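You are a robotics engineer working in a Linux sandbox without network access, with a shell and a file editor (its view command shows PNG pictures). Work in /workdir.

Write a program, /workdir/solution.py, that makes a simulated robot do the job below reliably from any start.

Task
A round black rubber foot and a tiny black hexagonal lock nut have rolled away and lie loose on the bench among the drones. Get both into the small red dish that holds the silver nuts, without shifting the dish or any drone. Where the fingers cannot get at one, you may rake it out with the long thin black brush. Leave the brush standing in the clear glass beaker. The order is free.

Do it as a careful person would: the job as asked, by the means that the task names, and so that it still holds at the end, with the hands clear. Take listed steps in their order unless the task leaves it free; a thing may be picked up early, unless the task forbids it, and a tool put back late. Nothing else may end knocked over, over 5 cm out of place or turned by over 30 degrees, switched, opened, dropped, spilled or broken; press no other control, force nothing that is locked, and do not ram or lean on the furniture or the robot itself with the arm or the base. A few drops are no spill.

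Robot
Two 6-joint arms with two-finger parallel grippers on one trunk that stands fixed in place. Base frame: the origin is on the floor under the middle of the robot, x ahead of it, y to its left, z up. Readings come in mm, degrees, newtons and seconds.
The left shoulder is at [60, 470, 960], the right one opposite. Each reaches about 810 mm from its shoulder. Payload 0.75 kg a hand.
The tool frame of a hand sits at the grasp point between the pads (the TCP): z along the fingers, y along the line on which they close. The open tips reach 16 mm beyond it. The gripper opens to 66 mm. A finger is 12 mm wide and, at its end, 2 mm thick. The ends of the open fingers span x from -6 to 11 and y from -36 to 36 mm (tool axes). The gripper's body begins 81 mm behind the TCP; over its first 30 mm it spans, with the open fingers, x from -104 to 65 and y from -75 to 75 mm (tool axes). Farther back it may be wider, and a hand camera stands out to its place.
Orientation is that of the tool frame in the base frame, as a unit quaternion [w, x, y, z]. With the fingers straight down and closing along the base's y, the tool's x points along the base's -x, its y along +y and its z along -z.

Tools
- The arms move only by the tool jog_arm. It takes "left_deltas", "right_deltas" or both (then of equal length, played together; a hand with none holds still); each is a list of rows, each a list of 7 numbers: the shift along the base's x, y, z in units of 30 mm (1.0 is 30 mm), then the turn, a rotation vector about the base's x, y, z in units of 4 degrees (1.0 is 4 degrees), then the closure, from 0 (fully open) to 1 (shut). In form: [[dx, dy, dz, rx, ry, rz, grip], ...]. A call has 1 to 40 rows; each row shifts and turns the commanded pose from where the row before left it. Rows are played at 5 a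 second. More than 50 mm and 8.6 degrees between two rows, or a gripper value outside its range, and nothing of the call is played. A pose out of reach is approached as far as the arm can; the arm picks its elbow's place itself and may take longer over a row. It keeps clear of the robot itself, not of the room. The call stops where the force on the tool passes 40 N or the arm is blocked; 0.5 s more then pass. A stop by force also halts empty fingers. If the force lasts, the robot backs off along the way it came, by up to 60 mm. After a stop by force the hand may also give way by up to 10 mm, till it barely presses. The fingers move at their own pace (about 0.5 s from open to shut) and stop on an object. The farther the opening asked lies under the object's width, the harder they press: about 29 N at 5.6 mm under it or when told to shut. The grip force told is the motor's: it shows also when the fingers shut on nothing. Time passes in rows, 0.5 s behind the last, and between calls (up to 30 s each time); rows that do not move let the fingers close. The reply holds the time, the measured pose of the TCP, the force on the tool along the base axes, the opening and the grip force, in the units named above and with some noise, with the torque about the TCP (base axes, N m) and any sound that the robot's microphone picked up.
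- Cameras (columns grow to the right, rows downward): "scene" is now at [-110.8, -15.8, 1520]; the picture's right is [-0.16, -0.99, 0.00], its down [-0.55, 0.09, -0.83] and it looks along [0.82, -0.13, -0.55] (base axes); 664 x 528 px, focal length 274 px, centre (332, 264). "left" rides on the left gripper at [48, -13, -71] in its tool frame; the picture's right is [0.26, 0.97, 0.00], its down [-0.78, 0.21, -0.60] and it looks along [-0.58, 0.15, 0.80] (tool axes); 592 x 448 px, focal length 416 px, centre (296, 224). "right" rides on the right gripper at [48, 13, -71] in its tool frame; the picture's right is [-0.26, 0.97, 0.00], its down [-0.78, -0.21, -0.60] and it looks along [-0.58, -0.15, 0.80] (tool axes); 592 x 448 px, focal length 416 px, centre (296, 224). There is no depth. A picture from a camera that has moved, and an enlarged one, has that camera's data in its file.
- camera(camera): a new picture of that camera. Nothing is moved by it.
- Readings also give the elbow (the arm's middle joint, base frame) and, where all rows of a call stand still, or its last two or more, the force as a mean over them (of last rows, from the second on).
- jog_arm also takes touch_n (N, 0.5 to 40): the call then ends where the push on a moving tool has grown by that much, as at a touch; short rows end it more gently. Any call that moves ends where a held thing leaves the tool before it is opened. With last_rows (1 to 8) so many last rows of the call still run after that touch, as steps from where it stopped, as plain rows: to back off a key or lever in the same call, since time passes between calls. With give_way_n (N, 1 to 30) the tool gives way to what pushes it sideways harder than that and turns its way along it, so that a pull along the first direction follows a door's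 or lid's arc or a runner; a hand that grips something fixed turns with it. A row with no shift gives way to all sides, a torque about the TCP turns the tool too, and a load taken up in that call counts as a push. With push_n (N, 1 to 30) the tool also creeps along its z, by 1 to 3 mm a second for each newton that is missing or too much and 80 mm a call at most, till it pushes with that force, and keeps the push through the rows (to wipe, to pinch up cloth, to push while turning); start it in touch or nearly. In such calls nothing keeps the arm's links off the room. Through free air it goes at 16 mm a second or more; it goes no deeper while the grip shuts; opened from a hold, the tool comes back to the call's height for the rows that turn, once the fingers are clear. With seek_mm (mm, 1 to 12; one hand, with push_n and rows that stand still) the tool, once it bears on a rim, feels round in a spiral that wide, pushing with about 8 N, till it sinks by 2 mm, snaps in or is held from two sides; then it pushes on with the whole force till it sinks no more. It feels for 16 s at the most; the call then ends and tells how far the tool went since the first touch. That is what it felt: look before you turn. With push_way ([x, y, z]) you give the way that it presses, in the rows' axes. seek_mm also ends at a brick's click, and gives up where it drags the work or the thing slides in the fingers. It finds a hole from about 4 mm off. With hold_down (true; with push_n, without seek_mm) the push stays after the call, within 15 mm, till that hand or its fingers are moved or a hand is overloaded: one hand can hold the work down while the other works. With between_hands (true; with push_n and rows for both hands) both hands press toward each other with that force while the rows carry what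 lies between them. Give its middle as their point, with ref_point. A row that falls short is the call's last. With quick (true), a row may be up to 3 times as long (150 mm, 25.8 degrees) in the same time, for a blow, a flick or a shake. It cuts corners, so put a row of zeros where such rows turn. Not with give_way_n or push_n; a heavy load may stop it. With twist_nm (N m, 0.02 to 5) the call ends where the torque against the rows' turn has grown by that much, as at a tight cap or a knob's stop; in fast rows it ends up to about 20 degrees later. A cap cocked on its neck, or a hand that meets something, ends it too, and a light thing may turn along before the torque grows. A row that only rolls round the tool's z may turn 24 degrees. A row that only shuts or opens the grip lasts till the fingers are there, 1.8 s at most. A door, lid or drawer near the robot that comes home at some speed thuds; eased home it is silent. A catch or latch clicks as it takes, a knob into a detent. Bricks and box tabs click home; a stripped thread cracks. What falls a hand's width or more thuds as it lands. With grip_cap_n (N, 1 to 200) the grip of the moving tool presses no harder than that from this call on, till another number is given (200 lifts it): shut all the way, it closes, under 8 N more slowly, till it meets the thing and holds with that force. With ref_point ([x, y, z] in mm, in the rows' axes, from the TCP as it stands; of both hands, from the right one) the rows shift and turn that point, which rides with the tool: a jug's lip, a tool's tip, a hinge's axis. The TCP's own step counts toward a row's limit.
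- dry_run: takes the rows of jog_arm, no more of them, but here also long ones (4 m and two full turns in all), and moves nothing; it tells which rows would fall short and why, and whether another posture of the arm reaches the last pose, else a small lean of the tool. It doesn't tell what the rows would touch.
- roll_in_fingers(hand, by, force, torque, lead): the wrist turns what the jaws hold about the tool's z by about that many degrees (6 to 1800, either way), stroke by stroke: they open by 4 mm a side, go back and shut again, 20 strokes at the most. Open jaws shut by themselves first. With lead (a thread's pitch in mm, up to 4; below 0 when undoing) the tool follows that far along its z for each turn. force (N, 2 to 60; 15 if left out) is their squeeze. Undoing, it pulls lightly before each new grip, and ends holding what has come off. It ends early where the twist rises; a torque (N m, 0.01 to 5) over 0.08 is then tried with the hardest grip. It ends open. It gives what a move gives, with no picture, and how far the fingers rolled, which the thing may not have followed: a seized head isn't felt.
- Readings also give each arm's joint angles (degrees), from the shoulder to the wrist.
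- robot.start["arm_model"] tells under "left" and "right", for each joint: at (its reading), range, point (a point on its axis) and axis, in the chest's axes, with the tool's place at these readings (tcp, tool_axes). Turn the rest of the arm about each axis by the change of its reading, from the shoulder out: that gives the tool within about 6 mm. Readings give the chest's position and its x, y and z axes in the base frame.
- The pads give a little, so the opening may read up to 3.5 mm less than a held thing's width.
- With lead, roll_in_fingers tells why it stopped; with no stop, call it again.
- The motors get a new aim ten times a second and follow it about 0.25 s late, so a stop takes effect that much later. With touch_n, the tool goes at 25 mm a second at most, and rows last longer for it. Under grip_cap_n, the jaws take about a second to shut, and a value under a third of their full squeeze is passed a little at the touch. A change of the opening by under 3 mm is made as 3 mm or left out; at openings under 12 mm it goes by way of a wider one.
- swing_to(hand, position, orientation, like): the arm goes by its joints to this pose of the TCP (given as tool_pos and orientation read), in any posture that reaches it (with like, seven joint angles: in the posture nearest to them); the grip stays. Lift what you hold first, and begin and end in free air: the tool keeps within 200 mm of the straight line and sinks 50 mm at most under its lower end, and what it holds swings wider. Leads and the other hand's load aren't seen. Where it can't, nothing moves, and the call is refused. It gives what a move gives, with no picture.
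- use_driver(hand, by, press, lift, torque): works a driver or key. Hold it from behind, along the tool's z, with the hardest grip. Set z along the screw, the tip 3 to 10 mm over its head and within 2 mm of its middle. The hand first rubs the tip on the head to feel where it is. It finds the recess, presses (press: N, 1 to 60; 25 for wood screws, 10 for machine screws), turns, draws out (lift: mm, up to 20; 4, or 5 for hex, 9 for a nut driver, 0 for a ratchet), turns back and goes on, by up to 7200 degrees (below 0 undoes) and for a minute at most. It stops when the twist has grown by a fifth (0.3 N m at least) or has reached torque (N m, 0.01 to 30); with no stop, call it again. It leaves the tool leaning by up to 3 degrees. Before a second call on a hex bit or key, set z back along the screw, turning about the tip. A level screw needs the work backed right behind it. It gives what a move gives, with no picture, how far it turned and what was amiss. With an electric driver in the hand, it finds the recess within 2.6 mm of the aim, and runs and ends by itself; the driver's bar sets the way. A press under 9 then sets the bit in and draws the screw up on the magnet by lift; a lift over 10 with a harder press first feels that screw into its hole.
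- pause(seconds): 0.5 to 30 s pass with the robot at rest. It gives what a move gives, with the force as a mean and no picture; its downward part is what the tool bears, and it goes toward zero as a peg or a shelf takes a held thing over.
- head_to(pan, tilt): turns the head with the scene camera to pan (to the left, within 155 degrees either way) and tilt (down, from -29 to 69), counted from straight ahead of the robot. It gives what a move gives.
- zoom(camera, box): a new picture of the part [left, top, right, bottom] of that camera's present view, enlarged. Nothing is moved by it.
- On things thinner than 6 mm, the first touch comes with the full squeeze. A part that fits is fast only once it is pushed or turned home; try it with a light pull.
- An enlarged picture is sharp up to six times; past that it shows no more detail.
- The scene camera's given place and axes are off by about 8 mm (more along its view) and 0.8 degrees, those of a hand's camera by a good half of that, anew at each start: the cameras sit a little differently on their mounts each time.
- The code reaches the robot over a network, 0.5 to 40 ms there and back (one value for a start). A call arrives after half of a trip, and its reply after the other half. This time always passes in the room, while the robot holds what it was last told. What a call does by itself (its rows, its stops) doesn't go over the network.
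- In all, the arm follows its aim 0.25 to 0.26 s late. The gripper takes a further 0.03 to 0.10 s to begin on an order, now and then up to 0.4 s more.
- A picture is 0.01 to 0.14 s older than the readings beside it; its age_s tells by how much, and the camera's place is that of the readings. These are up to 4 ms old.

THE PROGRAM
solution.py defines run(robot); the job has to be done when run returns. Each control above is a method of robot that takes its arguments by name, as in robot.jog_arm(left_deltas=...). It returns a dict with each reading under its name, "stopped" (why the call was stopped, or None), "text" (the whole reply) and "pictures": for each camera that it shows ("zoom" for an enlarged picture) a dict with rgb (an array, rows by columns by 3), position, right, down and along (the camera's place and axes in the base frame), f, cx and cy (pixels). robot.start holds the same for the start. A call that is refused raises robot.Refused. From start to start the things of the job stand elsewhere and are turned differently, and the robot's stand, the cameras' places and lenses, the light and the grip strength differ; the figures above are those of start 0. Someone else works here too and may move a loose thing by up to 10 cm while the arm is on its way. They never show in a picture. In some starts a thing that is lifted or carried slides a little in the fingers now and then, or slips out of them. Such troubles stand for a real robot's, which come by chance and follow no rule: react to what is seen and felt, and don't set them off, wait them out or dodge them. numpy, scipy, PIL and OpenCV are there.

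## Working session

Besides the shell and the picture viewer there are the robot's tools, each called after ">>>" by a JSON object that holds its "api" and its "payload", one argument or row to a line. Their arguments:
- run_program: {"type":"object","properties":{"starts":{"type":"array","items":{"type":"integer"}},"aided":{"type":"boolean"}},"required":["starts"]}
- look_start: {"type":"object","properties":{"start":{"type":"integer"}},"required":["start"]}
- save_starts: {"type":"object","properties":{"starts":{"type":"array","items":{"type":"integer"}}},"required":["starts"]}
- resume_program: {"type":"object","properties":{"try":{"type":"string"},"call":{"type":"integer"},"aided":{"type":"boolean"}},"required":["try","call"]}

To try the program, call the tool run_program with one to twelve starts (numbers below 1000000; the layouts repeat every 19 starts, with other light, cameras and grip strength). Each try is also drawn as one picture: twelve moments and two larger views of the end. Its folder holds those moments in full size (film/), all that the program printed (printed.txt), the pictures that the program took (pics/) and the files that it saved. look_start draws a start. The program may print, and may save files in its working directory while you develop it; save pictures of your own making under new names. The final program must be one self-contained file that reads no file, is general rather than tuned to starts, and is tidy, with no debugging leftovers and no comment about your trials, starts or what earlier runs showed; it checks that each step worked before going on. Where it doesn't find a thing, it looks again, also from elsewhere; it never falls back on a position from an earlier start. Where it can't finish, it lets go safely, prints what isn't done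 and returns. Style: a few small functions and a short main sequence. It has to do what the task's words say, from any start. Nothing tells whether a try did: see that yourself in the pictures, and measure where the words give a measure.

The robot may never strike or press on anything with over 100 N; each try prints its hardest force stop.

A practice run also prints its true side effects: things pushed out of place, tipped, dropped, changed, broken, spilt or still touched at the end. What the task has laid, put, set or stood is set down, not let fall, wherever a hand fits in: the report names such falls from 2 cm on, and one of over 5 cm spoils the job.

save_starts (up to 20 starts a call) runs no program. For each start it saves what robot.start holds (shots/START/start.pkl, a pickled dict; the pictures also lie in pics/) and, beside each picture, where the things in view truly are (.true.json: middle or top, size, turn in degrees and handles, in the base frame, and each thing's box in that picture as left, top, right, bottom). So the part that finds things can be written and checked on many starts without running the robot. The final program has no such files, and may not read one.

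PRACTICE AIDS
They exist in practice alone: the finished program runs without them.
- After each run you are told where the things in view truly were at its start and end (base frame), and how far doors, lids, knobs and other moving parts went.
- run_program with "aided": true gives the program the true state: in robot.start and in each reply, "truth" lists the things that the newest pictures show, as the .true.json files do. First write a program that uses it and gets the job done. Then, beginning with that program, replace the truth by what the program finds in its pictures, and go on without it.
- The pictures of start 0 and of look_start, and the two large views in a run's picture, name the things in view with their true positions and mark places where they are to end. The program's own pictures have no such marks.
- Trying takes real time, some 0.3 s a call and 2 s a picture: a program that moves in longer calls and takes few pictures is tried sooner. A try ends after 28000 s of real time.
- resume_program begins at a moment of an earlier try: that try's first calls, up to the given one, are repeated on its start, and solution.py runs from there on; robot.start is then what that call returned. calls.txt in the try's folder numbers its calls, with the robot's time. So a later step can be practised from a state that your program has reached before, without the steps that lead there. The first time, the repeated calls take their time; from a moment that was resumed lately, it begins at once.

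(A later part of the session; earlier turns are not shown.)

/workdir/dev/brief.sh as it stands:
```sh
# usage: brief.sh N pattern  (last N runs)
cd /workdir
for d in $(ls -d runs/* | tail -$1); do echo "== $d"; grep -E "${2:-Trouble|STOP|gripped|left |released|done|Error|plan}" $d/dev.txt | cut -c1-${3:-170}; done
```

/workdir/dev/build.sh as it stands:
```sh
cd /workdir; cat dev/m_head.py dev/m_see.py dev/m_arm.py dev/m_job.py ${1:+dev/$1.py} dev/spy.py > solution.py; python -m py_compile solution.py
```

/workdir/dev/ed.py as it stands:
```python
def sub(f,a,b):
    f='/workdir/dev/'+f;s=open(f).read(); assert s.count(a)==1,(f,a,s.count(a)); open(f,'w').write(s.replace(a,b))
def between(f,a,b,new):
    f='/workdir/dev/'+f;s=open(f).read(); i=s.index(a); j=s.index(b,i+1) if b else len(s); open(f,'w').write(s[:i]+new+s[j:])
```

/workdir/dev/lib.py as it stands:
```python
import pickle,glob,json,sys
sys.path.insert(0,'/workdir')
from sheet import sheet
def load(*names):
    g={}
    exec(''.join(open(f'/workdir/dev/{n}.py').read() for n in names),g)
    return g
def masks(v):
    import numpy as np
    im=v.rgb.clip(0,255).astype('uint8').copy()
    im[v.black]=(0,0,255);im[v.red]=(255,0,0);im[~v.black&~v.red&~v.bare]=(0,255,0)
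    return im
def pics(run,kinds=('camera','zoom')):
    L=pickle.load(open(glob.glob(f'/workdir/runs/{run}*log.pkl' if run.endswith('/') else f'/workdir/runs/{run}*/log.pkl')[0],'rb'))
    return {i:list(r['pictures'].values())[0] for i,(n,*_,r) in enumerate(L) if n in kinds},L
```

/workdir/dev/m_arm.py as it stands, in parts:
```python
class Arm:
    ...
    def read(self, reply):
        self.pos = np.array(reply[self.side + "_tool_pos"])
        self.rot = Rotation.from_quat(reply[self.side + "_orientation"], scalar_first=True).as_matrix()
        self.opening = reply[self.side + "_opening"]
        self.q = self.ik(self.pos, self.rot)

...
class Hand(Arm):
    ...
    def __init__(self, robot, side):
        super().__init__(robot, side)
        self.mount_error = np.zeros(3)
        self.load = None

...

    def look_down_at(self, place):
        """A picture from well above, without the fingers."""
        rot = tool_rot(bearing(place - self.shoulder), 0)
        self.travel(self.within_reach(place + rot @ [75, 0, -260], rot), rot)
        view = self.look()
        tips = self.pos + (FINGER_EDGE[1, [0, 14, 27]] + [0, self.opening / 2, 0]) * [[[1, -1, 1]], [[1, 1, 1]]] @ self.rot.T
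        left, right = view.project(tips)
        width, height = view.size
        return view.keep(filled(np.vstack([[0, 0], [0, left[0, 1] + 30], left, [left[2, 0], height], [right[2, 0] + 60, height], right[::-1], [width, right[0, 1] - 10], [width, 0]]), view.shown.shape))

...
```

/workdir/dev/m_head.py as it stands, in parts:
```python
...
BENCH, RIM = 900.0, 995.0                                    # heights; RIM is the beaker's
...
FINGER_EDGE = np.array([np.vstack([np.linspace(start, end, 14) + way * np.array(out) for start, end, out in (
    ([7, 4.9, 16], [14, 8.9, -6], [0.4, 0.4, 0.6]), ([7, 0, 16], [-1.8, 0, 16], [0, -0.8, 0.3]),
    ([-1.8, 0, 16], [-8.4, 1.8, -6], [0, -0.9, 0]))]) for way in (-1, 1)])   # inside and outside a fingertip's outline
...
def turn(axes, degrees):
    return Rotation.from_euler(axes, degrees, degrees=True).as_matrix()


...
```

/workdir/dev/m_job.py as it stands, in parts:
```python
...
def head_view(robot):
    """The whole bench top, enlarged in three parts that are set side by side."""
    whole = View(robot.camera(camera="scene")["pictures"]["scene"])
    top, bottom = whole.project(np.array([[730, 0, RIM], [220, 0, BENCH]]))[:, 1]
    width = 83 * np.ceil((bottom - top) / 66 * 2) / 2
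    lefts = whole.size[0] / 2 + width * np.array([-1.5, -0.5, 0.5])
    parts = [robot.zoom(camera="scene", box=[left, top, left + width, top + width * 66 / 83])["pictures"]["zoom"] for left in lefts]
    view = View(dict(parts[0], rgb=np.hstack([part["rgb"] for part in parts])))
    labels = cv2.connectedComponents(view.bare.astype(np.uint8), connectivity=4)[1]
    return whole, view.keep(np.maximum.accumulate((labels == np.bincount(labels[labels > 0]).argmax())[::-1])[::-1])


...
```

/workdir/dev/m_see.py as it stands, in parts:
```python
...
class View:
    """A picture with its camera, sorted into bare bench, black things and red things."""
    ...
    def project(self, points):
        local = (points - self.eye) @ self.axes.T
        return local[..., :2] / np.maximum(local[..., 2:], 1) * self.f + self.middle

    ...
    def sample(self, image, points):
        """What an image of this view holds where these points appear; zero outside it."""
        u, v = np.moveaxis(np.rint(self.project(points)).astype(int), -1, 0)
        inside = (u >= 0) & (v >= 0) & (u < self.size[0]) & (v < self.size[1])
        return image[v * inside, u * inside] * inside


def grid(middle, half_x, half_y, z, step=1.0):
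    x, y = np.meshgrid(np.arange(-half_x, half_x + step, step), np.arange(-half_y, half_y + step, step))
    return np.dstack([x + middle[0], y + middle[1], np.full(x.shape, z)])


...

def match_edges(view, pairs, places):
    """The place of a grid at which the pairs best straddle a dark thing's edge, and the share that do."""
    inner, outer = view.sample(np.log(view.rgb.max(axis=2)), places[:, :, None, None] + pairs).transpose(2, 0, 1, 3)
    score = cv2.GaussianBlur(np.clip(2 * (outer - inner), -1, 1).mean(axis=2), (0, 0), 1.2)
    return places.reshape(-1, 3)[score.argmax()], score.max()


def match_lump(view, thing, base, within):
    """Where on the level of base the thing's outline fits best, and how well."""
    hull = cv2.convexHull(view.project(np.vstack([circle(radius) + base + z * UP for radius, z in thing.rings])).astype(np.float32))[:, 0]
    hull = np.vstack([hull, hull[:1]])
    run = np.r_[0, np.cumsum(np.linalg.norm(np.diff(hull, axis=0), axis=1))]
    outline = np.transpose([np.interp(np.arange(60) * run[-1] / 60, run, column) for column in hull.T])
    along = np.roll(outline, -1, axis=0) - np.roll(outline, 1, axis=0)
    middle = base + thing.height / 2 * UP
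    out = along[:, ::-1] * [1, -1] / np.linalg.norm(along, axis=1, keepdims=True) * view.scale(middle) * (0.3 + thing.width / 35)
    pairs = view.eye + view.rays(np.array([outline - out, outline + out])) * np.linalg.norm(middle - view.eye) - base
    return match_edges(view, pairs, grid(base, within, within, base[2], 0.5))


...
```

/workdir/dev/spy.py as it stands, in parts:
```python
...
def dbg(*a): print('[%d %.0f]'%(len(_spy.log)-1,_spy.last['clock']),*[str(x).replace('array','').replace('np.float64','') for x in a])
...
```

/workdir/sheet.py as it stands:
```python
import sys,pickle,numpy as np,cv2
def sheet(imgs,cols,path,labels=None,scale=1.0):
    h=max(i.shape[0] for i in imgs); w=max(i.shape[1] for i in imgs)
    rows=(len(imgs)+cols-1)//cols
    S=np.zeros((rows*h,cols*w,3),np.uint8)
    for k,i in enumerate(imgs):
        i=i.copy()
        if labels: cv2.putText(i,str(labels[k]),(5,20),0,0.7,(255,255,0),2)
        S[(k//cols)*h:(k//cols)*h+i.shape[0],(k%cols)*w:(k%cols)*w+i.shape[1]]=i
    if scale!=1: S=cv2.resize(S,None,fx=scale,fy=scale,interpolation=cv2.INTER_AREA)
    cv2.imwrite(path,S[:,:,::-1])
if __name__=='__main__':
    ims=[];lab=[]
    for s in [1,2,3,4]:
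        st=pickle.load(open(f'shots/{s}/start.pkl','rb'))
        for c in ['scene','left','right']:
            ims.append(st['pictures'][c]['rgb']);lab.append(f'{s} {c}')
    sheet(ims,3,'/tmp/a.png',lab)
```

```bash
cd /workdir/dev; python - <<'E'
from ed import *
between('m_see.py','def match_edges','def match_lump','''def edge_scores(view, pairs, places):
    """For each place of a grid, the share of the pairs that straddle a dark thing's edge when set there."""
    inner, outer = view.sample(np.log(view.rgb.max(axis=2)), places[:, :, None, None] + pairs).transpose(2, 0, 1, 3)
    return cv2.GaussianBlur(np.clip(2 * (outer - inner), -1, 1).mean(axis=2), (0, 0), 1.0)


''')
sub('m_see.py','''    return match_edges(view, pairs, grid(base, within, within, base[2], 0.5))
''','''    places = grid(base, within, within, base[2], 0.5)
    scores = edge_scores(view, pairs, places)
    return places.reshape(-1, 3)[scores.argmax()], scores.max()
''')
between('m_arm.py','        self.mount_error = np.zeros(3)','    def look_down_at','''        self.mounts = np.array([grid([0, 0], 17, 17, z, 0.5) for z in range(-15, 16, 3)]) @ turn("y", -30).T
        self.evidence = np.zeros(self.mounts.shape[:3])
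        self.load = None

    def look(self):
        """A picture, its camera moved to where the fingertips in all pictures so far show that it truly sits."""
        view = View(self.robot.camera(camera=self.side)["pictures"][self.side])
        if self.load is None:
            tips = np.hstack([(FINGER_EDGE + [0, self.opening / 2, 0]) * [1, side, 1] for side in (-1, 1)]) @ self.rot.T
            scores = np.array([edge_scores(view, tips, self.pos - layer @ self.rot.T) for layer in self.mounts])
            self.evidence += scores
            dbg('mount', self.mounts.reshape(-1, 3)[scores.argmax()], round(100 * scores.max()), self.mounts.reshape(-1, 3)[self.evidence.argmax()])
        view.eye += self.rot @ self.mounts.reshape(-1, 3)[self.evidence.argmax()]
        return view

''')
between('m_job.py','    width = 83 *','    view = View(dict','''    width = min(83 * np.ceil((bottom - top) / 66 * 2) / 2, 207.5)
    top = (top + bottom - width * 66 / 83) / 2
    lefts = whole.size[0] / 2 + width * np.array([-1.5, -0.5, 0.5])
    parts = [robot.zoom(camera="scene", box=[left, top, left + width, top + width * 66 / 83])["pictures"]["zoom"] for left in lefts]
''')
E
cat > t1.py <<'E'
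from lib import *
import time
globals().update(load('m_head','m_see','m_arm','m_job'))
G=load('m_head','m_see','m_arm','m_job'); G['dbg']=print
np.set_printoptions(suppress=True,precision=1,linewidth=200)
P,L=pics(sys.argv[1])
class R: start=L[0][2]
for side in ('right','left'):
    h=G['Hand'](R,side)
    for k in P:
        if L[k][1]['camera']==side and L[k][0]=='camera':
            h.read([e[2] for e in L[:k] if e[2] and 'right_tool_pos' in e[2]][-1])
            if h.opening<26: continue
            R.camera=lambda camera:L[k][2]
            t=time.time();print(side,k,h.opening,end=' ');h.look()
print(time.time()-t)
for s in (2,4,5):
    P,L=pics(f'017_start{s}/');w=View(P[6]);print(w.f,w.eye,w.project(np.array([[730, 0, RIM], [220, 0, BENCH],[300,440,BENCH],[300,-440,BENCH]])).tolist())
E
python t1.py 017_start1/ | cut -c1-200
```

```text
right 13 66.0 mount [-5.2 11.  -3. ] 80 [-5.2 11.  -3. ]
right 15 31.0 mount [-5.2 11.  -3. ] 86 [-5.2 11.  -3. ]
right 26 31.6 mount [-5.8  9.5  0.1] 65 [-5.2 11.  -3. ]
right 31 31.0 mount [-5.2 10.5 -3. ] 75 [-5.2 11.  -3. ]
right 36 31.0 mount [-5.2 10.5 -3. ] 71 [-5.2 10.5 -3. ]
right 50 66.0 mount [-6.9 10.  -4. ] 76 [-5.2 10.5 -3. ]
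right 52 31.0 mount [-7.6  9.5 -0.9] 63 [-5.2 10.5 -3. ]
right 60 30.7 mount [-8.   9.5 -1.2] 74 [-5.2 10.5 -3. ]
right 65 31.0 mount [-7.6  9.  -0.9] 82 [-5.2 10.5 -3. ]
right 79 66.0 mount [-6.9 10.  -4. ] 78 [-5.2 10.5 -3. ]
right 81 31.0 mount [-6.9 10.  -4. ] 73 [-5.2 10.5 -3. ]
right 89 30.7 mount [-7.6  9.5 -0.9] 80 [-6.3  9.5 -0.2]
right 95 31.0 mount [-6.9  9.5 -4. ] 80 [-6.3  9.5 -0.2]
right 101 31.0 mount [-6.5 10.  -3.7] 83 [-6.5 10.  -3.7]
right 106 31.0 mount [-6.5 10.  -3.7] 84 [-6.5 10.  -3.7]
right 120 66.0 mount [-5.2 10.5 -3. ] 71 [-6.5 10.  -3.7]
right 122 31.0 mount [-5.2 10.5 -3. ] 74 [-6.3  9.5 -0.2]
right 130 30.7 mount [-5.8  9.5  0.1] 69 [-6.3  9.5 -0.2]
right 141 66.0 mount [-6.9 10.  -4. ] 81 [-6.3  9.5 -0.2]
right 143 45.0 mount [-6.9 10.  -4. ] 87 [-6.3  9.5 -0.2]
right 154 66.0 mount [-6.5 10.  -3.7] 72 [-6.3  9.5 -0.2]
right 156 45.0 mount [-6.9 10.  -4. ] 82 [-6.5 10.  -3.7]
right 165 45.0 mount [-6.9 10.  -4. ] 78 [-6.5 10.  -3.7]
right 170 45.0 mount [-7.6  9.5 -0.9] 71 [-6.5 10.  -3.7]
right 181 66.0 mount [-6.9 10.  -4. ] 75 [-6.5 10.  -3.7]
right 183 45.0 mount [-6.9 10.  -4. ] 83 [-6.5 10.  -3.7]
right 192 45.0 mount [-6.9 10.  -4. ] 78 [-6.5 10.  -3.7]
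right 203 66.0 mount [-6.5 10.  -3.7] 72 [-6.5 10.  -3.7]
right 205 45.0 mount [-6.5 10.  -3.7] 83 [-6.5 10.  -3.7]
right 215 45.0 mount [-6.9 10.  -4. ] 78 [-6.5 10.  -3.7]
left 226 66.0 mount [ 2.6  0.5 -5.4] 67 [ 2.6  0.5 -5.4]
left 228 29.1 mount [ 1.5  1.  -2.6] 93 [ 2.6  0.5 -5.4]
0.6194696426391602
327.9 [-120.1   -0.  1498.7] [[331.47061129538486, 167.73129342933782], [331.4833455768765, 342.05108369918105], [132.25774440485893, 309.6895355937337], [530.6800097279971, 309.64408376565194]]
335.9 [-120.3   -0.1 1498.5] [[330.98240742960303, 164.39031865328994], [331.1768942420172, 342.9482857236759], [127.00459335634537, 310.09093818027947], [535.0065357676198, 309.53945416120393]]
319.2 [-120.2   -0.2 1498.5] [[330.9745556949344, 169.5318165363147], [331.14530176520736, 339.2315566354474], [137.09004085268015, 307.9951286261661], [524.8820277951711, 307.47066739209413]]
```

```bash
cd /workdir/dev; python - <<'E'
from ed import *
between('m_job.py','    top, bottom = whole','    view = View(dict','''    left, top, width, height = whole.size[0] / 2, whole.project(np.array([730, 0, RIM]))[1], *whole.size * 5 / 16
    parts = [robot.zoom(camera="scene", box=[left + width * i, top, left + width * (i + 1), top + height])["pictures"]["zoom"]
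             for i in (-1.5, -0.5, 0.5)]
''')
sub('m_arm.py','self.evidence += scores','self.evidence = self.evidence / 2 + scores')
E
python - <<'E'
from lib import *
globals().update(load('m_head','m_see'))
np.set_printoptions(suppress=True,precision=2,linewidth=200)
P,L=pics('017_start1/')
for k in (13,15,26,50,52,120,122,141,226):
    side=L[k][1]['camera']
    v=View(P[k]); 
    r=[e[2] for e in L[:k] if e[2] and 'right_tool_pos' in e[2]][-1]
    pos=np.array(r[side+'_tool_pos']);rot=Rotation.from_quat(r[side+'_orientation'],scalar_first=True).as_matrix();op=r['right_opening']
    print(k,(v.eye-pos)@rot,(v.axes@rot)[2],P[k].get('age_s'), r[side+'_orientation'])
E
```

```text
13 [ 47.48  11.26 -70.03] [-0.58 -0.15  0.8 ] 0.037 [0.0, 0.543, 0.84, 0.001]
15 [ 47.55  11.38 -70.1 ] [-0.58 -0.16  0.8 ] 0.03 [-0.001, 0.54, 0.842, -0.001]
26 [ 47.46  11.33 -70.2 ] [-0.58 -0.15  0.8 ] 0.038 [-0.001, 0.54, 0.842, -0.001]
50 [ 49.64  12.44 -70.1 ] [-0.58 -0.15  0.8 ] 0.019 [0.0, -0.287, 0.958, 0.0]
52 [ 49.54  12.12 -70.2 ] [-0.58 -0.15  0.8 ] 0.022 [0.001, -0.282, 0.96, -0.001]
120 [ 47.75  11.49 -70.04] [-0.58 -0.15  0.8 ] 0.013 [-0.003, 0.472, 0.882, -0.004]
122 [ 47.63  11.44 -70.21] [-0.58 -0.15  0.8 ] 0.03 [0.0, 0.472, 0.882, 0.003]
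141 [ 49.49  12.49 -70.5 ] [-0.58 -0.15  0.8 ] 0.038 [0.081, -0.299, 0.95, 0.026]
226 [ 47.37 -12.5  -70.87] [-0.58  0.15  0.8 ] 0.016 [0.177, 0.691, 0.676, -0.185]
```

```bash
cd /workdir/dev; python - <<'E'
from ed import *
between('m_arm.py','        self.mounts = np.array','    def look_down_at','''        told = (robot.start["pictures"][side]["position"] - self.pos) @ self.rot
        self.mounts = told + np.array([grid([0, 0], 18, 18, z, 0.5) for z in range(-15, 16, 3)]) @ turn("y", -30).T
        self.evidence = np.zeros(self.mounts.shape[:3])
        self.load = None

    def look(self):
        """A picture, its camera moved to where the fingertips in all pictures so far show that it truly sits."""
        view = View(self.robot.camera(camera=self.side)["pictures"][self.side])
        if self.load is None:
            tips = np.hstack([(FINGER_EDGE + [0, self.opening / 2, 0]) * [1, side, 1] for side in (-1, 1)]) @ self.rot.T
            scores = np.array([edge_scores(view, tips, view.eye - layer @ self.rot.T) for layer in self.mounts])
            self.evidence += scores
            dbg('mount', self.mounts.reshape(-1, 3)[scores.argmax()], round(100 * scores.max()), self.mounts.reshape(-1, 3)[self.evidence.argmax()])
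        view.eye = self.pos + self.rot @ self.mounts.reshape(-1, 3)[self.evidence.argmax()]
        return view

''')
E
python t1.py 017_start1/ | cut -c1-200 | head -12; sh build.sh
```

```text
right 13 66.0 mount [ 42.7  22.3 -73.7] 81 [ 42.7  22.3 -73.7]
right 15 31.0 mount [ 42.7  22.3 -73.7] 85 [ 42.7  22.3 -73.7]
right 26 31.6 mount [ 42.1  21.3 -70.6] 65 [ 42.7  22.3 -73.7]
right 31 31.0 mount [ 42.7  22.3 -73.7] 75 [ 42.7  22.3 -73.7]
right 36 31.0 mount [ 41.6  21.3 -70.9] 71 [ 42.7  22.3 -73.7]
right 50 66.0 mount [ 42.7  22.3 -73.7] 77 [ 42.7  22.3 -73.7]
right 52 31.0 mount [ 41.6  21.3 -70.9] 63 [ 42.7  22.3 -73.7]
right 60 30.7 mount [ 41.6  21.3 -70.9] 74 [ 42.7  22.3 -73.7]
right 65 31.0 mount [ 42.7  22.3 -73.7] 83 [ 42.7  22.3 -73.7]
right 79 66.0 mount [ 42.7  22.3 -73.7] 79 [ 42.7  22.3 -73.7]
right 81 31.0 mount [ 42.3  22.3 -74. ] 73 [ 42.7  22.3 -73.7]
right 89 30.7 mount [ 41.6  21.3 -70.9] 80 [ 42.7  22.3 -73.7]
```

>>> {"api": "run_program", "payload": {
  "starts": [1,2,4],
  "aided": true
}}

```text
start 1: the program ran to its end; ended at 301 s after 245 calls; force stops 0; side effects: none; picture: runs/018_start1/film.png
truly, at the start (base frame, mm): rubber foot middle [453.0, -201.0, 911.0], turned 180.0 degrees; nut dish middle [494.0, -38.0, 911.0], turned -73.0 degrees; lock nut middle [410.0, -313.0, 904.0], turned -70.0 degrees; flux brush middle [397.0, 52.0, 906.0], turned -90.0 degrees; lab beaker middle [624.0, 220.0, 947.0], turned 159.0 degrees; propeller nut middle [441.0, -275.0, 938.0], turned -90.0 degrees; long-range drone motor middle [441.0, -275.0, 920.0], turned to 0.0 degrees (shut 0.0, open 360.0); propeller middle [582.0, -241.0, 904.0], turned 157.0 degrees; screw-on propeller middle [373.0, -525.0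, 1000.0], turned -90.0 degrees; long-range drone middle [535.0, -405.0, 945.0], turned -94.0 degrees; cargo drone motor middle [379.0, -536.0, 987.0], turned to -0.0 degrees (shut 0.0, open 360.0); propeller nut middle [640.0, -286.0, 938.0], turned -90.0 degrees; calibration key middle [655.0, 563.0, 945.0], slid to -0.0 (shut 0.0, open 2.0); long-range drone motor middle [640.0, -286.0, 920.0], turned to 0.0 degrees (shut 0.0, open 360.0); long-range drone motor middle [412.0, -518.0, 920.0], turned to 0.0 degrees (shut 0.0, open 360.0)
truly, at the end (base frame, mm): rubber foot middle [484.0, -27.0, 913.0], turned -131.0 degrees; nut dish middle [494.0, -38.0, 911.0], turned -73.0 degrees; lock nut middle [495.0, -44.0, 906.0], turned -131.0 degrees; flux brush middle [629.0, 199.0, 971.0], turned 115.0 degrees; lab beaker middle [624.0, 220.0, 947.0], turned 159.0 degrees; cargo drone tracking ball middle [412.0, -609.0, 1109.0], turned 178.0 degrees; screw-on propeller middle [373.0, -525.0, 1000.0], turned -90.0 degrees; cargo drone motor middle [379.0, -536.0, 987.0], turned to -0.0 degrees (shut 0.0, open 360.0); propeller nut middle [412.0, -518.0, 938.0], turned -90.0 degrees; long-range drone motor middle [412.0, -518.0, 920.0], turned to 0.0 degrees (shut 0.0, open 360.0); propeller nut middle [441.0, -275.0, 938.0], turned -90.0 degrees; long-range drone motor middle [441.0, -275.0, 920.0], turned to 0.0 degrees (shut 0.0, open 360.0); long-range drone middle [535.0, -405.0, 945.0], turned -94.0 degrees; screw-on propeller middle [585.0, -532.0, 1000.0], turned -90.0 degrees; cargo drone middle [489.0, -678.0, 1000.0], turned 178.0 degrees; cargo drone motor middle [591.0, -543.0, 987.0], turned to -0.0 degrees (shut 0.0, open 360.0)
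truly, parts that move: long-range drone motor turns from 0 (shut) to 360 (open) degrees: 0 at the start, 0 to 0 on the way, 0 at the end; cargo drone motor turns from 0 (shut) to 360 (open) degrees: -0 at the start, -0 to -0 on the way, -0 at the end; calibration key slides from 0 (shut) to 2 (open) mm: -0 at the start, -0 to -0 on the way, -0 at the end; long-range drone motor turns from 0 (shut) to 360 (open) degrees: 0 at the start, 0 to 0 on the way, 0 at the end; long-range drone motor turns from 0 (shut) to 360 (open) degrees: 0 at the start, 0 to 0 on the way, 0 at the end; cargo drone motor turns from 0 (shut) to 360 (open) degrees: -0 at the start, -0 to -0 on the way, -0 at the end; cargo drone motor turns from 0 (shut) to 360 (open) degrees: -0 at the start, -0 to -0 on the way, -0 at the end; box clasp turns from 0 (shut) to 120 (open) degrees: 0 at the start, 0 to 0 on the way, 0 at the end

start 2: the program ran to its end; ended at 273 s after 227 calls; force stops 0; side effects: none; picture: runs/018_start2/film.png
truly, at the start (base frame, mm): rubber foot middle [389.0, -117.0, 911.0], turned -82.0 degrees; nut dish middle [480.0, -120.0, 911.0], turned -90.0 degrees; lock nut middle [360.0, -313.0, 904.0], turned -70.0 degrees; flux brush middle [347.0, 52.0, 906.0], turned -90.0 degrees; lab beaker middle [434.0, 258.0, 947.0], turned 36.0 degrees; propeller nut middle [391.0, -275.0, 938.0], turned -90.0 degrees; long-range drone motor middle [391.0, -275.0, 920.0], turned to 0.0 degrees (shut 0.0, open 360.0); spare nut middle [468.0, -141.0, 906.0], turned -84.0 degrees; spare nut middle [461.0, -118.0, 906.0], turned -67.0 degrees; spare nut middle [463.0, -92.0, 906.0], turned -71.0 degrees; spare nut middle [494.0, -144.0, 906.0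], turned -55.0 degrees; spare nut middle [497.0, -121.0, 906.0], turned -41.0 degrees; spare nut middle [496.0, -98.0, 906.0], turned -75.0 degrees; propeller middle [532.0, -241.0, 904.0], turned 157.0 degrees; long-range drone middle [485.0, -405.0, 945.0], turned -94.0 degrees; propeller nut middle [590.0, -286.0, 938.0], turned -90.0 degrees
truly, at the end (base frame, mm): rubber foot middle [480.0, -114.0, 913.0], turned -69.0 degrees; nut dish middle [480.0, -121.0, 911.0], turned -90.0 degrees; lock nut middle [481.0, -144.0, 906.0], turned 41.0 degrees; flux brush middle [445.0, 237.0, 972.0], turned 122.0 degrees; lab beaker middle [434.0, 258.0, 947.0], turned 36.0 degrees; cargo drone tracking ball middle [362.0, -609.0, 1109.0], turned 178.0 degrees; cargo drone tracking ball middle [361.0, -593.0, 1076.0], turned 178.0 degrees; screw-on propeller middle [323.0, -525.0, 1000.0], turned -90.0 degrees; cargo drone motor middle [329.0, -536.0, 987.0], turned to -0.0 degrees (shut 0.0, open 360.0); propeller nut middle [362.0, -518.0, 938.0], turned -90.0 degrees; long-range drone motor middle [362.0, -518.0, 920.0], turned to 0.0 degrees (shut 0.0, open 360.0); propeller nut middle [391.0, -275.0, 938.0], turned -90.0 degrees; long-range drone motor middle [391.0, -275.0, 920.0], turned to 0.0 degrees (shut 0.0, open 360.0); screw-on propeller middle [535.0, -532.0, 1000.0], turned -90.0 degrees; long-range drone middle [485.0, -405.0, 945.0], turned -94.0 degrees; cargo drone motor middle [541.0, -543.0, 987.0], turned to -0.0 degrees (shut 0.0, open 360.0)
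truly, parts that move: long-range drone motor turns from 0 (shut) to 360 (open) degrees: 0 at the start, 0 to 0 on the way, 0 at the end; cargo drone motor turns from 0 (shut) to 360 (open) degrees: -0 at the start, -0 to -0 on the way, -0 at the end; long-range drone motor turns from 0 (shut) to 360 (open) degrees: 0 at the start, 0 to 0 on the way, 0 at the end; long-range drone motor turns from 0 (shut) to 360 (open) degrees: 0 at the start, 0 to 0 on the way, 0 at the end; cargo drone motor turns from 0 (shut) to 360 (open) degrees: -0 at the start, -0 to -0 on the way, -0 at the end; long-range drone motor turns from 0 (shut) to 360 (open) degrees: 0 at the start, 0 to 0 on the way, 0 at the end; cargo drone motor turns from 0 (shut) to 360 (open) degrees: -0 at the start, -0 to -0 on the way, -0 at the end; long-range drone motor turns from 0 (shut) to 360 (open) degrees: 0 at the start, 0 to 0 on the way, 0 at the end

start 4: the program ran to its end; ended at 196 s after 184 calls; force stops 0; side effects: none; picture: runs/018_start4/film.png
truly, at the start (base frame, mm): rubber foot middle [360.0, -198.0, 911.0], turned -88.0 degrees; nut dish middle [449.0, -89.0, 911.0], turned -87.0 degrees; lock nut middle [360.0, -313.0, 904.0], turned -70.0 degrees; flux brush middle [347.0, 52.0, 906.0], turned -90.0 degrees; lab beaker middle [544.0, 247.0, 947.0], turned 72.0 degrees; propeller nut middle [391.0, -275.0, 938.0], turned -90.0 degrees; long-range drone motor middle [391.0, -275.0, 920.0], turned to 0.0 degrees (shut 0.0, open 360.0); spare nut middle [438.0, -111.0, 906.0], turned -80.0 degrees; spare nut middle [464.0, -112.0, 906.0], turned -51.0 degrees; spare nut middle [466.0, -89.0, 906.0], turned -38.0 degrees; propeller middle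 [532.0, -241.0, 904.0], turned 157.0 degrees; long-range drone middle [485.0, -405.0, 945.0], turned -94.0 degrees; propeller nut middle [590.0, -286.0, 938.0], turned -90.0 degrees; screw-on propeller middle [323.0, -525.0, 1000.0], turned -90.0 degrees; calibration key middle [605.0, 563.0, 945.0], slid to -0.0 (shut 0.0, open 2.0); cargo drone motor middle [329.0, -536.0, 987.0], turned to -0.0 degrees (shut 0.0, open 360.0)
truly, at the end (base frame, mm): rubber foot middle [445.0, -79.0, 913.0], turned -126.0 degrees; nut dish middle [450.0, -88.0, 911.0], turned -87.0 degrees; lock nut middle [453.0, -112.0, 906.0], turned -26.0 degrees; flux brush middle [347.0, 52.0, 906.0], turned -90.0 degrees; lab beaker middle [544.0, 247.0, 947.0], turned 72.0 degrees; cargo drone tracking ball middle [362.0, -609.0, 1109.0], turned 178.0 degrees; cargo drone tracking ball middle [361.0, -593.0, 1076.0], turned 178.0 degrees; screw-on propeller middle [323.0, -525.0, 1000.0], turned -90.0 degrees; cargo drone motor middle [329.0, -536.0, 987.0], turned to -0.0 degrees (shut 0.0, open 360.0); propeller nut middle [362.0, -518.0, 938.0], turned -90.0 degrees; long-range drone motor middle [362.0, -518.0, 920.0], turned to 0.0 degrees (shut 0.0, open 360.0); propeller nut middle [391.0, -275.0, 938.0], turned -90.0 degrees; long-range drone motor middle [391.0, -275.0, 920.0], turned to 0.0 degrees (shut 0.0, open 360.0); screw-on propeller middle [535.0, -532.0, 1000.0], turned -90.0 degrees; long-range drone middle [485.0, -405.0, 945.0], turned -94.0 degrees; cargo drone motor middle [541.0, -543.0, 987.0], turned to -0.0 degrees (shut 0.0, open 360.0)
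truly, parts that move: long-range drone motor turns from 0 (shut) to 360 (open) degrees: 0 at the start, 0 to 0 on the way, 0 at the end; calibration key slides from 0 (shut) to 2 (open) mm: -0 at the start, -0 to -0 on the way, -0 at the end; cargo drone motor turns from 0 (shut) to 360 (open) degrees: -0 at the start, -0 to -0 on the way, -0 at the end; long-range drone motor turns from 0 (shut) to 360 (open) degrees: 0 at the start, 0 to 0 on the way, 0 at the end; long-range drone motor turns from 0 (shut) to 360 (open) degrees: 0 at the start, 0 to 0 on the way, 0 at the end; cargo drone motor turns from 0 (shut) to 360 (open) degrees: -0 at the start, -0 to -0 on the way, -0 at the end; long-range drone motor turns from 0 (shut) to 360 (open) degrees: 0 at the start, 0 to 0 on the way, 0 at the end; cargo drone motor turns from 0 (shut) to 360 (open) degrees: -0 at the start, -0 to -0 on the way, -0 at the end
```

```bash
cd /workdir; sh dev/brief.sh 3 "Trouble|STOP|gripped|left |released|done|Error|plan|lifted|above|bench:" 200
```

```text
== runs/018_start1
[10 7] bench: beaker [614. 217. 995.] dish [482.9 -42.  900. ] sights [[([ 396.6, -316.5])], [([ 442.4, -206. ])], [([380.5,  97.2])]] placed []
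[10 7] plan 15.8 right (0, -70, 10)
[32 35] gripped 9.6 901.2 [-1.8, -0.1, 4.6]
[33 37] lifted 9.6 base [ 3.3  0.  15.9]
   STOP jog_arm stopped in row 22 (right hand): the held thing left the tool; the commanded pose is now the measured one
Trouble: the right arm stopped: stopped in row 22 (right hand): the held thing left the tool; the commanded pose is now the measured one
[43 50] bench: beaker [614. 217. 995.] dish [483. -42. 900.] sights [[([ 522.8, -190.1])], [([ 442.4, -206. ])], [([380.6,  97.2])]] placed []
[43 50] plan 7.1 right (0, 50, 10)
[68 80] gripped 7.4 901.7 [4.2, 2.4, -0.5]
[69 82] lifted 7.4 base [ 2.  -0.  17.1]
[79 92] above [ 0.2 -0.5  4.6] 7.4 ('err', ([-1.5,  3.5]), 'z', 902.0, 'tilt', 85, 'dish', [494.0, -38.0])
[85 99] left ('err', ([ 4.6, -0.5]), 'z', 901.0, 'tilt', 98, 'dish', [494.0, -38.0])
[93 106] bench: beaker [614. 217. 995.] dish [482.9 -42.  900. ] sights [[], [([ 442.4, -206. ])], [([380.5,  97.2])]] placed []
[95 109] bench: beaker [614. 217. 995.] dish [482.9 -42.  900. ] sights [[], [([ 442.4, -206. ])], [([380.5,  97.2]), ([386. ,  85.4])]] placed []
[97 111] bench: beaker [614. 217. 995.] dish [482.9 -42.  900. ] sights [[], [([ 442.4, -206. ])], [([380.5,  97.2]), ([386. ,  85.4]), ([387. ,  84.2])]] placed []
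[99 114] bench: beaker [614. 217. 995.] dish [482.9 -42.  900. ] sights [[], [([ 442.4, -206. ])], [([380.5,  97.2]), ([386. ,  85.4]), ([387. ,  84.2])]] placed []
[101 117] bench: beaker [614. 217. 995.] dish [482.9 -42.  900. ] sights [[], [([ 442.4, -206. ])], [([380.5,  97.2]), ([386. ,  85.4]), ([387. ,  84.2])]] placed []
[103 120] bench: beaker [614. 217. 995.] dish [482.9 -42.  900. ] sights [[], [([ 442.4, -206. ])], [([380.5,  97.2]), ([386. ,  85.4]), ([387. ,  84.2]), ([392.7,  81.2])]] placed []
[107 128] bench: beaker [614. 217. 995.] dish [482.9 -42.  900. ] sights [[], [([ 442.4, -206. ]), ([ 437.5, -209. ])], [([380.5,  97.2]), ([386. ,  85.4]), ([387. ,  84.2]), ([392.7,  81.2])]] placed
[109 130] bench: beaker [614. 217. 995.] dish [482.9 -42.  900. ] sights [[], [([ 442.4, -206. ]), ([ 437.5, -209. ]), ([ 436.3, -210.6])], [([380.5,  97.2]), ([386. ,  85.4]), ([387. ,  84.2]), ([392
[111 133] bench: beaker [614. 217. 995.] dish [482.9 -42.  900. ] sights [[], [([ 442.4, -206. ]), ([ 437.5, -209. ]), ([ 436.3, -210.6])], [([380.5,  97.2]), ([386. ,  85.4]), ([387. ,  84.2]), ([392
[113 137] bench: beaker [614. 217. 995.] dish [482.9 -42.  900. ] sights [[], [([ 442.4, -206. ]), ([ 437.5, -209. ]), ([ 436.3, -210.6])], [([380.5,  97.2]), ([386. ,  85.4]), ([387. ,  84.2]), ([392
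[115 140] bench: beaker [614. 217. 995.] dish [482.9 -42.  900. ] sights [[], [([ 442.4, -206. ]), ([ 437.5, -209. ]), ([ 436.3, -210.6]), ([ 441.5, -203.9])], [([380.5,  97.2]), ([386. ,  85.4]), ([3
Trouble: the lock nut or its goal is nowhere in sight
[122 144] bench: beaker [614. 217. 995.] dish [482.9 -42.  900. ] sights [[], [([ 442.4, -206. ])], [([380.5,  97.2])]] placed []
[124 148] bench: beaker [614. 217. 995.] dish [482.9 -42.  900. ] sights [[], [([ 442.4, -206. ])], [([380.5,  97.2]), ([386.1,  84.8])]] placed []
[126 150] bench: beaker [614. 217. 995.] dish [482.9 -42.  900. ] sights [[], [([ 442.4, -206. ])], [([380.5,  97.2]), ([386.1,  84.8]), ([386.6,  83.3])]] placed []
[128 153] bench: beaker [614. 217. 995.] dish [482.9 -42.  900. ] sights [[], [([ 442.4, -206. ])], [([380.5,  97.2]), ([386.1,  84.8]), ([386.6,  83.3])]] placed []
[130 156] bench: beaker [614. 217. 995.] dish [482.9 -42.  900. ] sights [[], [([ 442.4, -206. ])], [([380.5,  97.2]), ([386.1,  84.8]), ([386.6,  83.3])]] placed []
[132 159] bench: beaker [614. 217. 995.] dish [482.9 -42.  900. ] sights [[], [([ 442.4, -206. ])], [([380.5,  97.2]), ([386.1,  84.8]), ([386.6,  83.3]), ([392.9,  80.5])]] placed []
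[136 167] bench: beaker [614. 217. 995.] dish [482.9 -42.  900. ] sights [[], [([ 442.4, -206. ]), ([ 437.4, -208.9])], [([380.5,  97.2]), ([386.1,  84.8]), ([386.6,  83.3]), ([392.9,  80.5])]] placed
[138 169] bench: beaker [614. 217. 995.] dish [482.9 -42.  900. ] sights [[], [([ 442.4, -206. ]), ([ 437.4, -208.9]), ([ 435.8, -211. ])], [([380.5,  97.2]), ([386.1,  84.8]), ([386.6,  83.3]), ([392
[140 172] bench: beaker [614. 217. 995.] dish [482.9 -42.  900. ] sights [[], [([ 442.4, -206. ]), ([ 437.4, -208.9]), ([ 435.8, -211. ])], [([380.5,  97.2]), ([386.1,  84.8]), ([386.6,  83.3]), ([392
[142 175] bench: beaker [614. 217. 995.] dish [482.9 -42.  900. ] sights [[], [([ 442.4, -206. ]), ([ 437.4, -208.9]), ([ 435.8, -211. ])], [([380.5,  97.2]), ([386.1,  84.8]), ([386.6,  83.3]), ([392
[144 178] bench: beaker [614. 217. 995.] dish [482.9 -42.  900. ] sights [[], [([ 442.4, -206. ]), ([ 437.4, -208.9]), ([ 435.8, -211. ]), ([ 442., -204.])], [([380.5,  97.2]), ([386.1,  84.8]), ([386
Trouble: the lock nut or its goal is nowhere in sight
[151 183] bench: beaker [614. 217. 995.] dish [482.9 -42.  900. ] sights [[], [([ 442.4, -206. ])], [([380.5,  97.2])]] placed []
[151 183] plan 3.3 right (10, 0, 10)
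[174 211] gripped 20.8 902.5 [1.7, 2.9, -0.3]
[175 212] lifted 20.8 base [ 2.6 -0.  26.8]
[182 220] above [-0.1 -0.4  4.5] 20.8 ('err', ([0.4, 3.1]), 'z', 903.0, 'tilt', 2, 'dish', [494.0, -38.0])
[187 227] left ('err', ([-0.6,  3.3]), 'z', 902.0, 'tilt', 0, 'dish', [494.0, -38.0])
[195 233] bench: beaker [614. 217. 995.] dish [482.7 -42.4 900. ] sights [[], [], [([380.5,  97.2])]] placed ['rubber foot']
[195 233] plan 1.0 left ((-44.54517021170666), 30, 0, -20)
[219 264] gripped 5.9 905.7 [-4.1, 1.2, 5.8]
[220 268] lifted 5.9 base [23.2  0.   6.3]
[237 293] released ('brush-beaker', ([  5., -21.,  24.]), [894.0, 1047.0], 'tilt', 58, 'beaker', [624.0, 220.0, 947.0], 0)
[245 300] bench: beaker [614. 217. 995.] dish [482.6 -42.3 900. ] sights [[], [], []] placed ['brush', 'rubber foot']
Not done: lock nut
== runs/018_start2
[10 7] bench: beaker [447. 262. 995.] dish [ 491.4 -116.3  900. ] sights [[([ 370.2, -308. ])], [([ 402.4, -113.7])], [([350.7, 103.7])]] placed []
[10 7] plan 15.6 right (0, -90, 0)
[33 39] gripped 9.0 899.8 [-6.4, -3.1, 8.3]
[34 41] lifted 8.6 base [ 2.4  0.  15.7]
[42 52] above [-0.1 -0.   3.9] 8.6 ('err', ([-1., -1.]), 'z', 904.0, 'tilt', 6, 'dish', [480.0, -120.0])
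[49 60] left ('err', ([-1.,  0.]), 'z', 902.0, 'tilt', 0, 'dish', [480.0, -121.0])
[57 66] bench: beaker [446. 261. 995.] dish [ 491.4 -117.8  900. ] sights [[], [([ 402.4, -113.7])], [([351.3, 103.7])]] placed []
[59 70] bench: beaker [446. 261. 995.] dish [ 491.4 -117.8  900. ] sights [[], [([ 402.4, -113.7]), ([ 397.8, -120.2])], [([351.3, 103.7]), ([337. ,  95.8]), ([285.9, -20. ])]] placed []
[61 72] bench: beaker [446. 261. 995.] dish [ 491.4 -117.8  900. ] sights [[], [([ 402.4, -113.7]), ([ 397.8, -120.2])], [([351.3, 103.7]), ([337. ,  95.8]), ([285.9, -20. ]), ([343.9,  95. ]), ([298.
[68 77] bench: beaker [446. 261. 995.] dish [ 491.4 -117.8  900. ] sights [[], [([ 402.3, -113.7])], [([351.2, 104.3])]] placed []
[68 77] plan 2.0 right (0, -40, 0)
[93 108] gripped 21.8 899.7 [-0.6, -0.4, 4.4]
[94 109] lifted 21.8 base [ 2.6  0.  21.8]
[103 118] above [1.3 0.2 6.1] 21.8 ('err', ([-2., -0.]), 'z', 909.0, 'tilt', 1, 'dish', [480.0, -121.0])
[111 126] left ('err', ([-3., -0.]), 'z', 902.0, 'tilt', 0, 'dish', [480.0, -121.0])
[119 132] bench: beaker [446. 261. 995.] dish [ 491.4 -117.8  900. ] sights [[], [], [([350.9, 102.3])]] placed ['rubber foot']
[119 132] plan 2.5 left ((-38.42188457330019), 20, 0, -10)
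[140 160] gripped 6.4 902.7 [-3.7, 2.1, 3.2]
[141 163] lifted 6.4 base [23.6  0.   9.5]
[158 188] released ('brush-beaker', ([ 11., -21.,  25.]), [894.0, 1049.0], 'tilt', 59, 'beaker', [434.0, 258.0, 947.0], 0)
[166 195] bench: beaker [447. 262. 995.] dish [ 491.4 -117.8  900. ] sights [[], [], []] placed ['rubber foot']
[168 199] bench: beaker [447. 262. 995.] dish [ 491.4 -117.8  900. ] sights [[], [], [([286.1, -18.3])]] placed ['rubber foot', 'lock nut']
Trouble: no hand reaches both the brush and the beaker
[175 204] bench: beaker [447. 262. 995.] dish [ 491.4 -117.8  900. ] sights [[], [], []] placed ['rubber foot']
[177 208] bench: beaker [447. 262. 995.] dish [ 491.4 -117.8  900. ] sights [[], [], []] placed ['rubber foot', 'lock nut']
[179 210] bench: beaker [447. 262. 995.] dish [ 491.4 -117.8  900. ] sights [[], [], []] placed ['rubber foot', 'lock nut']
[181 213] bench: beaker [447. 262. 995.] dish [ 491.4 -117.8  900. ] sights [[], [], []] placed ['rubber foot', 'lock nut']
[183 216] bench: beaker [447. 262. 995.] dish [ 491.4 -117.8  900. ] sights [[], [], []] placed ['rubber foot', 'lock nut']
[185 219] bench: beaker [447. 262. 995.] dish [ 491.4 -117.8  900. ] sights [[], [], []] placed ['rubber foot', 'lock nut']
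[189 227] bench: beaker [447. 262. 995.] dish [ 491.4 -117.8  900. ] sights [[], [], []] placed ['rubber foot', 'lock nut']
[191 229] bench: beaker [447. 262. 995.] dish [ 491.4 -117.8  900. ] sights [[], [], []] placed ['rubber foot', 'lock nut']
[193 232] bench: beaker [447. 262. 995.] dish [ 491.4 -117.8  900. ] sights [[], [], []] placed ['rubber foot', 'lock nut']
[195 235] bench: beaker [447. 262. 995.] dish [ 491.4 -117.8  900. ] sights [[], [], [([ 582. , -302.2])]] placed ['rubber foot', 'lock nut']
Trouble: no hand reaches both the brush and the beaker
[202 240] bench: beaker [447. 262. 995.] dish [ 491.5 -117.6  900. ] sights [[], [], []] placed ['rubber foot']
[204 244] bench: beaker [447. 262. 995.] dish [ 491.5 -117.6  900. ] sights [[], [], []] placed ['rubber foot', 'lock nut']
[206 246] bench: beaker [447. 262. 995.] dish [ 491.5 -117.6  900. ] sights [[], [], []] placed ['rubber foot', 'lock nut']
[208 249] bench: beaker [447. 262. 995.] dish [ 491.5 -117.6  900. ] sights [[], [], []] placed ['rubber foot', 'lock nut']
[210 252] bench: beaker [447. 262. 995.] dish [ 491.5 -117.6  900. ] sights [[], [], []] placed ['rubber foot', 'lock nut']
[212 255] bench: beaker [447. 262. 995.] dish [ 491.5 -117.6  900. ] sights [[], [], []] placed ['rubber foot', 'lock nut']
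[216 263] bench: beaker [447. 262. 995.] dish [ 491.5 -117.6  900. ] sights [[], [], []] placed ['rubber foot', 'lock nut']
[218 265] bench: beaker [447. 262. 995.] dish [ 491.5 -117.6  900. ] sights [[], [], []] placed ['rubber foot', 'lock nut']
[220 268] bench: beaker [447. 262. 995.] dish [ 491.5 -117.6  900. ] sights [[], [([ 520.7, -363.5])], [([ 443.3, -383.8])]] placed ['rubber foot', 'lock nut']
Trouble: no hand reaches both the brush and the beaker
[227 272] bench: beaker [447. 262. 995.] dish [ 491.5 -117.7  900. ] sights [[], [], []] placed ['rubber foot']
Not done: brush
== runs/018_start4
[10 7] bench: beaker [552. 245. 995.] dish [ 455.2 -100.   900. ] sights [[([ 365.9, -329. ]), ([695.8, 271.7])], [([ 368.2, -211.9])], [([342.6,  93. ])]] placed []
[10 7] plan 14.9 right (0, -70, 0)
[33 35] gripped 9.8 900.2 [-1.1, -1.2, 4.2]
[34 37] lifted 9.8 base [ 1.7 -0.  15.9]
[43 47] above [ 0.8 -0.5  4.7] 9.8 ('err', ([-1.1, -0.8]), 'z', 908.0, 'tilt', 1, 'dish', [449.0, -89.0])
[51 56] left ('err', ([-2.1, -0.7]), 'z', 902.0, 'tilt', 0, 'dish', [450.0, -88.0])
[59 62] bench: beaker [551. 245. 995.] dish [455.8 -99.3 900. ] sights [[([695.3, 271.3])], [([ 368.1, -211.9])], [([342.5,  93. ])]] placed []
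[59 62] plan 28.6 left (30, -10, 35)
Trouble: the lock nut is not where it was seen
[70 74] bench: beaker [551. 245. 995.] dish [455.7 -99.4 900. ] sights [[([695.3, 271.4])], [([ 368.1, -212. ])], [([342.5,  93. ])]] placed []
[70 74] plan 28.6 left (30, -10, 35)
Trouble: the lock nut is not where it was seen
[81 86] bench: beaker [551. 245. 995.] dish [455.7 -99.4 900. ] sights [[([695.7, 271.5])], [([ 368.1, -212. ])], [([342.5,  93. ])]] placed []
[81 86] plan 28.7 left (30, -10, 35)
Trouble: the lock nut is not where it was seen
[92 97] bench: beaker [551. 245. 995.] dish [455.8 -99.4 900. ] sights [[([695.3, 271.3])], [([ 368.1, -211.9])], [([342.5,  93. ])]] placed []
[92 97] plan 0.0 right (0, 0, 0)
[115 125] gripped 20.8 900.1 [-1.1, -1.9, 3.1]
[116 127] lifted 20.8 base [ 1.9  0.  22.1]
[124 135] above [-0.4 -0.2  5.4] 20.8 ('err', ([-0.8,  3.5]), 'z', 909.0, 'tilt', 1, 'dish', [450.0, -88.0])
[132 144] left ('err', ([-0.8,  3.5]), 'z', 902.0, 'tilt', 0, 'dish', [450.0, -88.0])
[140 150] bench: beaker [551. 245. 995.] dish [455.7 -99.4 900. ] sights [[([695.7, 271.5])], [], [([342.5,  93. ])]] placed ['rubber foot']
[140 150] plan 1.0 left ((-44.629189858292186), 30, 0, -20)
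Trouble: the brush is not where it was seen
[151 161] bench: beaker [551. 245. 995.] dish [455.7 -99.4 900. ] sights [[([695.7, 271.5])], [], [([342.5,  93. ])]] placed ['rubber foot']
[151 161] plan 1.0 left ((-44.629189858292186), 30, 0, -20)
Trouble: the brush is not where it was seen
[162 173] bench: beaker [551. 245. 995.] dish [455.7 -99.4 900. ] sights [[([695.7, 271.5])], [], [([342.6,  93. ])]] placed ['rubber foot']
[162 173] plan 1.0 left ((-44.629189858292186), 30, 0, -20)
Trouble: the brush is not where it was seen
[173 184] bench: beaker [551. 245. 995.] dish [455.7 -99.4 900. ] sights [[([695.7, 271.5])], [], [([342.6,  93. ])]] placed ['rubber foot']
[173 184] plan 1.0 left ((-44.629189858292186), 30, 0, -20)
Trouble: the brush is not where it was seen
[184 196] bench: beaker [551. 245. 995.] dish [455.7 -99.4 900. ] sights [[([695.3, 271.3])], [], [([342.6,  93. ])]] placed ['rubber foot']
Not done: lock nut, brush
```

```bash
cd /workdir/dev; cat > t2.py <<'E'
from lib import *
globals().update(load('m_head','m_see'))
ims=[];lab=[]
for run,ks in (('018_start1/',(10,93,245)),('018_start2/',(10,57,119)),('018_start4/',(10,59,140)),('016',None)):
    P,L=pics(run)
    if ks is None: continue
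    for k in ks:
        im=P[k]['rgb'];ims.append(cv2.resize(im[132:396,166:498],None,fx=1.9,fy=1.9,interpolation=cv2.INTER_CUBIC));lab.append(f'{run}{k}')
sheet(ims,3,'/tmp/a.png',lab,0.9)
E
python t2.py; grep -h contents ../runs/018_start*/dev.txt | grep -E "^\[(10|93|245|57|119|59|140) "
```

```text
[10 7] contents [[28, 17, 5, 0], [2, 19, 6, 0], [-21, 13, 6, 0], [22, -15, 5, 0], [-1, -17, 5, 0], [-24, -13, 5, 0]]
[93 106] contents [[28, 17, 5, 0], [2, 19, 5, 0], [-21, 12, 6, 0], [-6, -3, 5, 0], [22, -15, 5, 0], [-1, -17, 5, 0], [-24, -14, 5, 0]]
[140 172] contents [[-63, -46, 5, 0], [-29, -50, 9, 0], [-58, -13, 6, 0], [-7, -15, 10, 0], [-30, 20, 10, 0], [30, -1, 20, 0]]
[245 300] contents [[12, 4, 14, 1], [29, 17, 5, 0], [2, 19, 5, 0], [-21, 13, 6, 0], [23, -17, 5, 0], [-24, -13, 5, 0]]
[10 7] contents [[1, 18, 6, 0], [28, 17, 6, 0], [-21, 12, 6, 0], [-25, -14, 6, 0], [21, -16, 5, 0], [-1, -17, 5, 0]]
[57 66] contents [[2, 18, 6, 0], [29, 17, 6, 0], [-20, 12, 6, 0], [-17, -5, 9, 0], [22, -15, 5, 0], [-1, -17, 5, 0]]
[59 70] contents [[-21, -11, 7, 0], [1, -17, 6, 0], [-20, 12, 5, 0], [24, -15, 6, 0], [3, 19, 6, 0], [29, 17, 5, 0]]
[119 132] contents [[7, -4, 13, 1], [2, 18, 5, 0], [29, 17, 6, 0], [-20, 13, 6, 0], [-22, -10, 7, 0], [23, -16, 5, 0]]
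[10 7] contents [[2, 19, 5, 0], [28, 17, 5, 0], [-21, 12, 5, 0], [22, -15, 5, 0], [-24, -14, 5, 0], [-1, -16, 5, 0]]
[59 62] contents [[1, 19, 5, 0], [28, 17, 5, 0], [22, -15, 5, 0], [-22, 4, 10, 0], [-1, -16, 5, 0]]
[140 150] contents [[8, 1, 13, 1], [1, 19, 5, 0], [28, 17, 5, 0], [22, -16, 5, 0], [-21, 4, 9, 0]]
```

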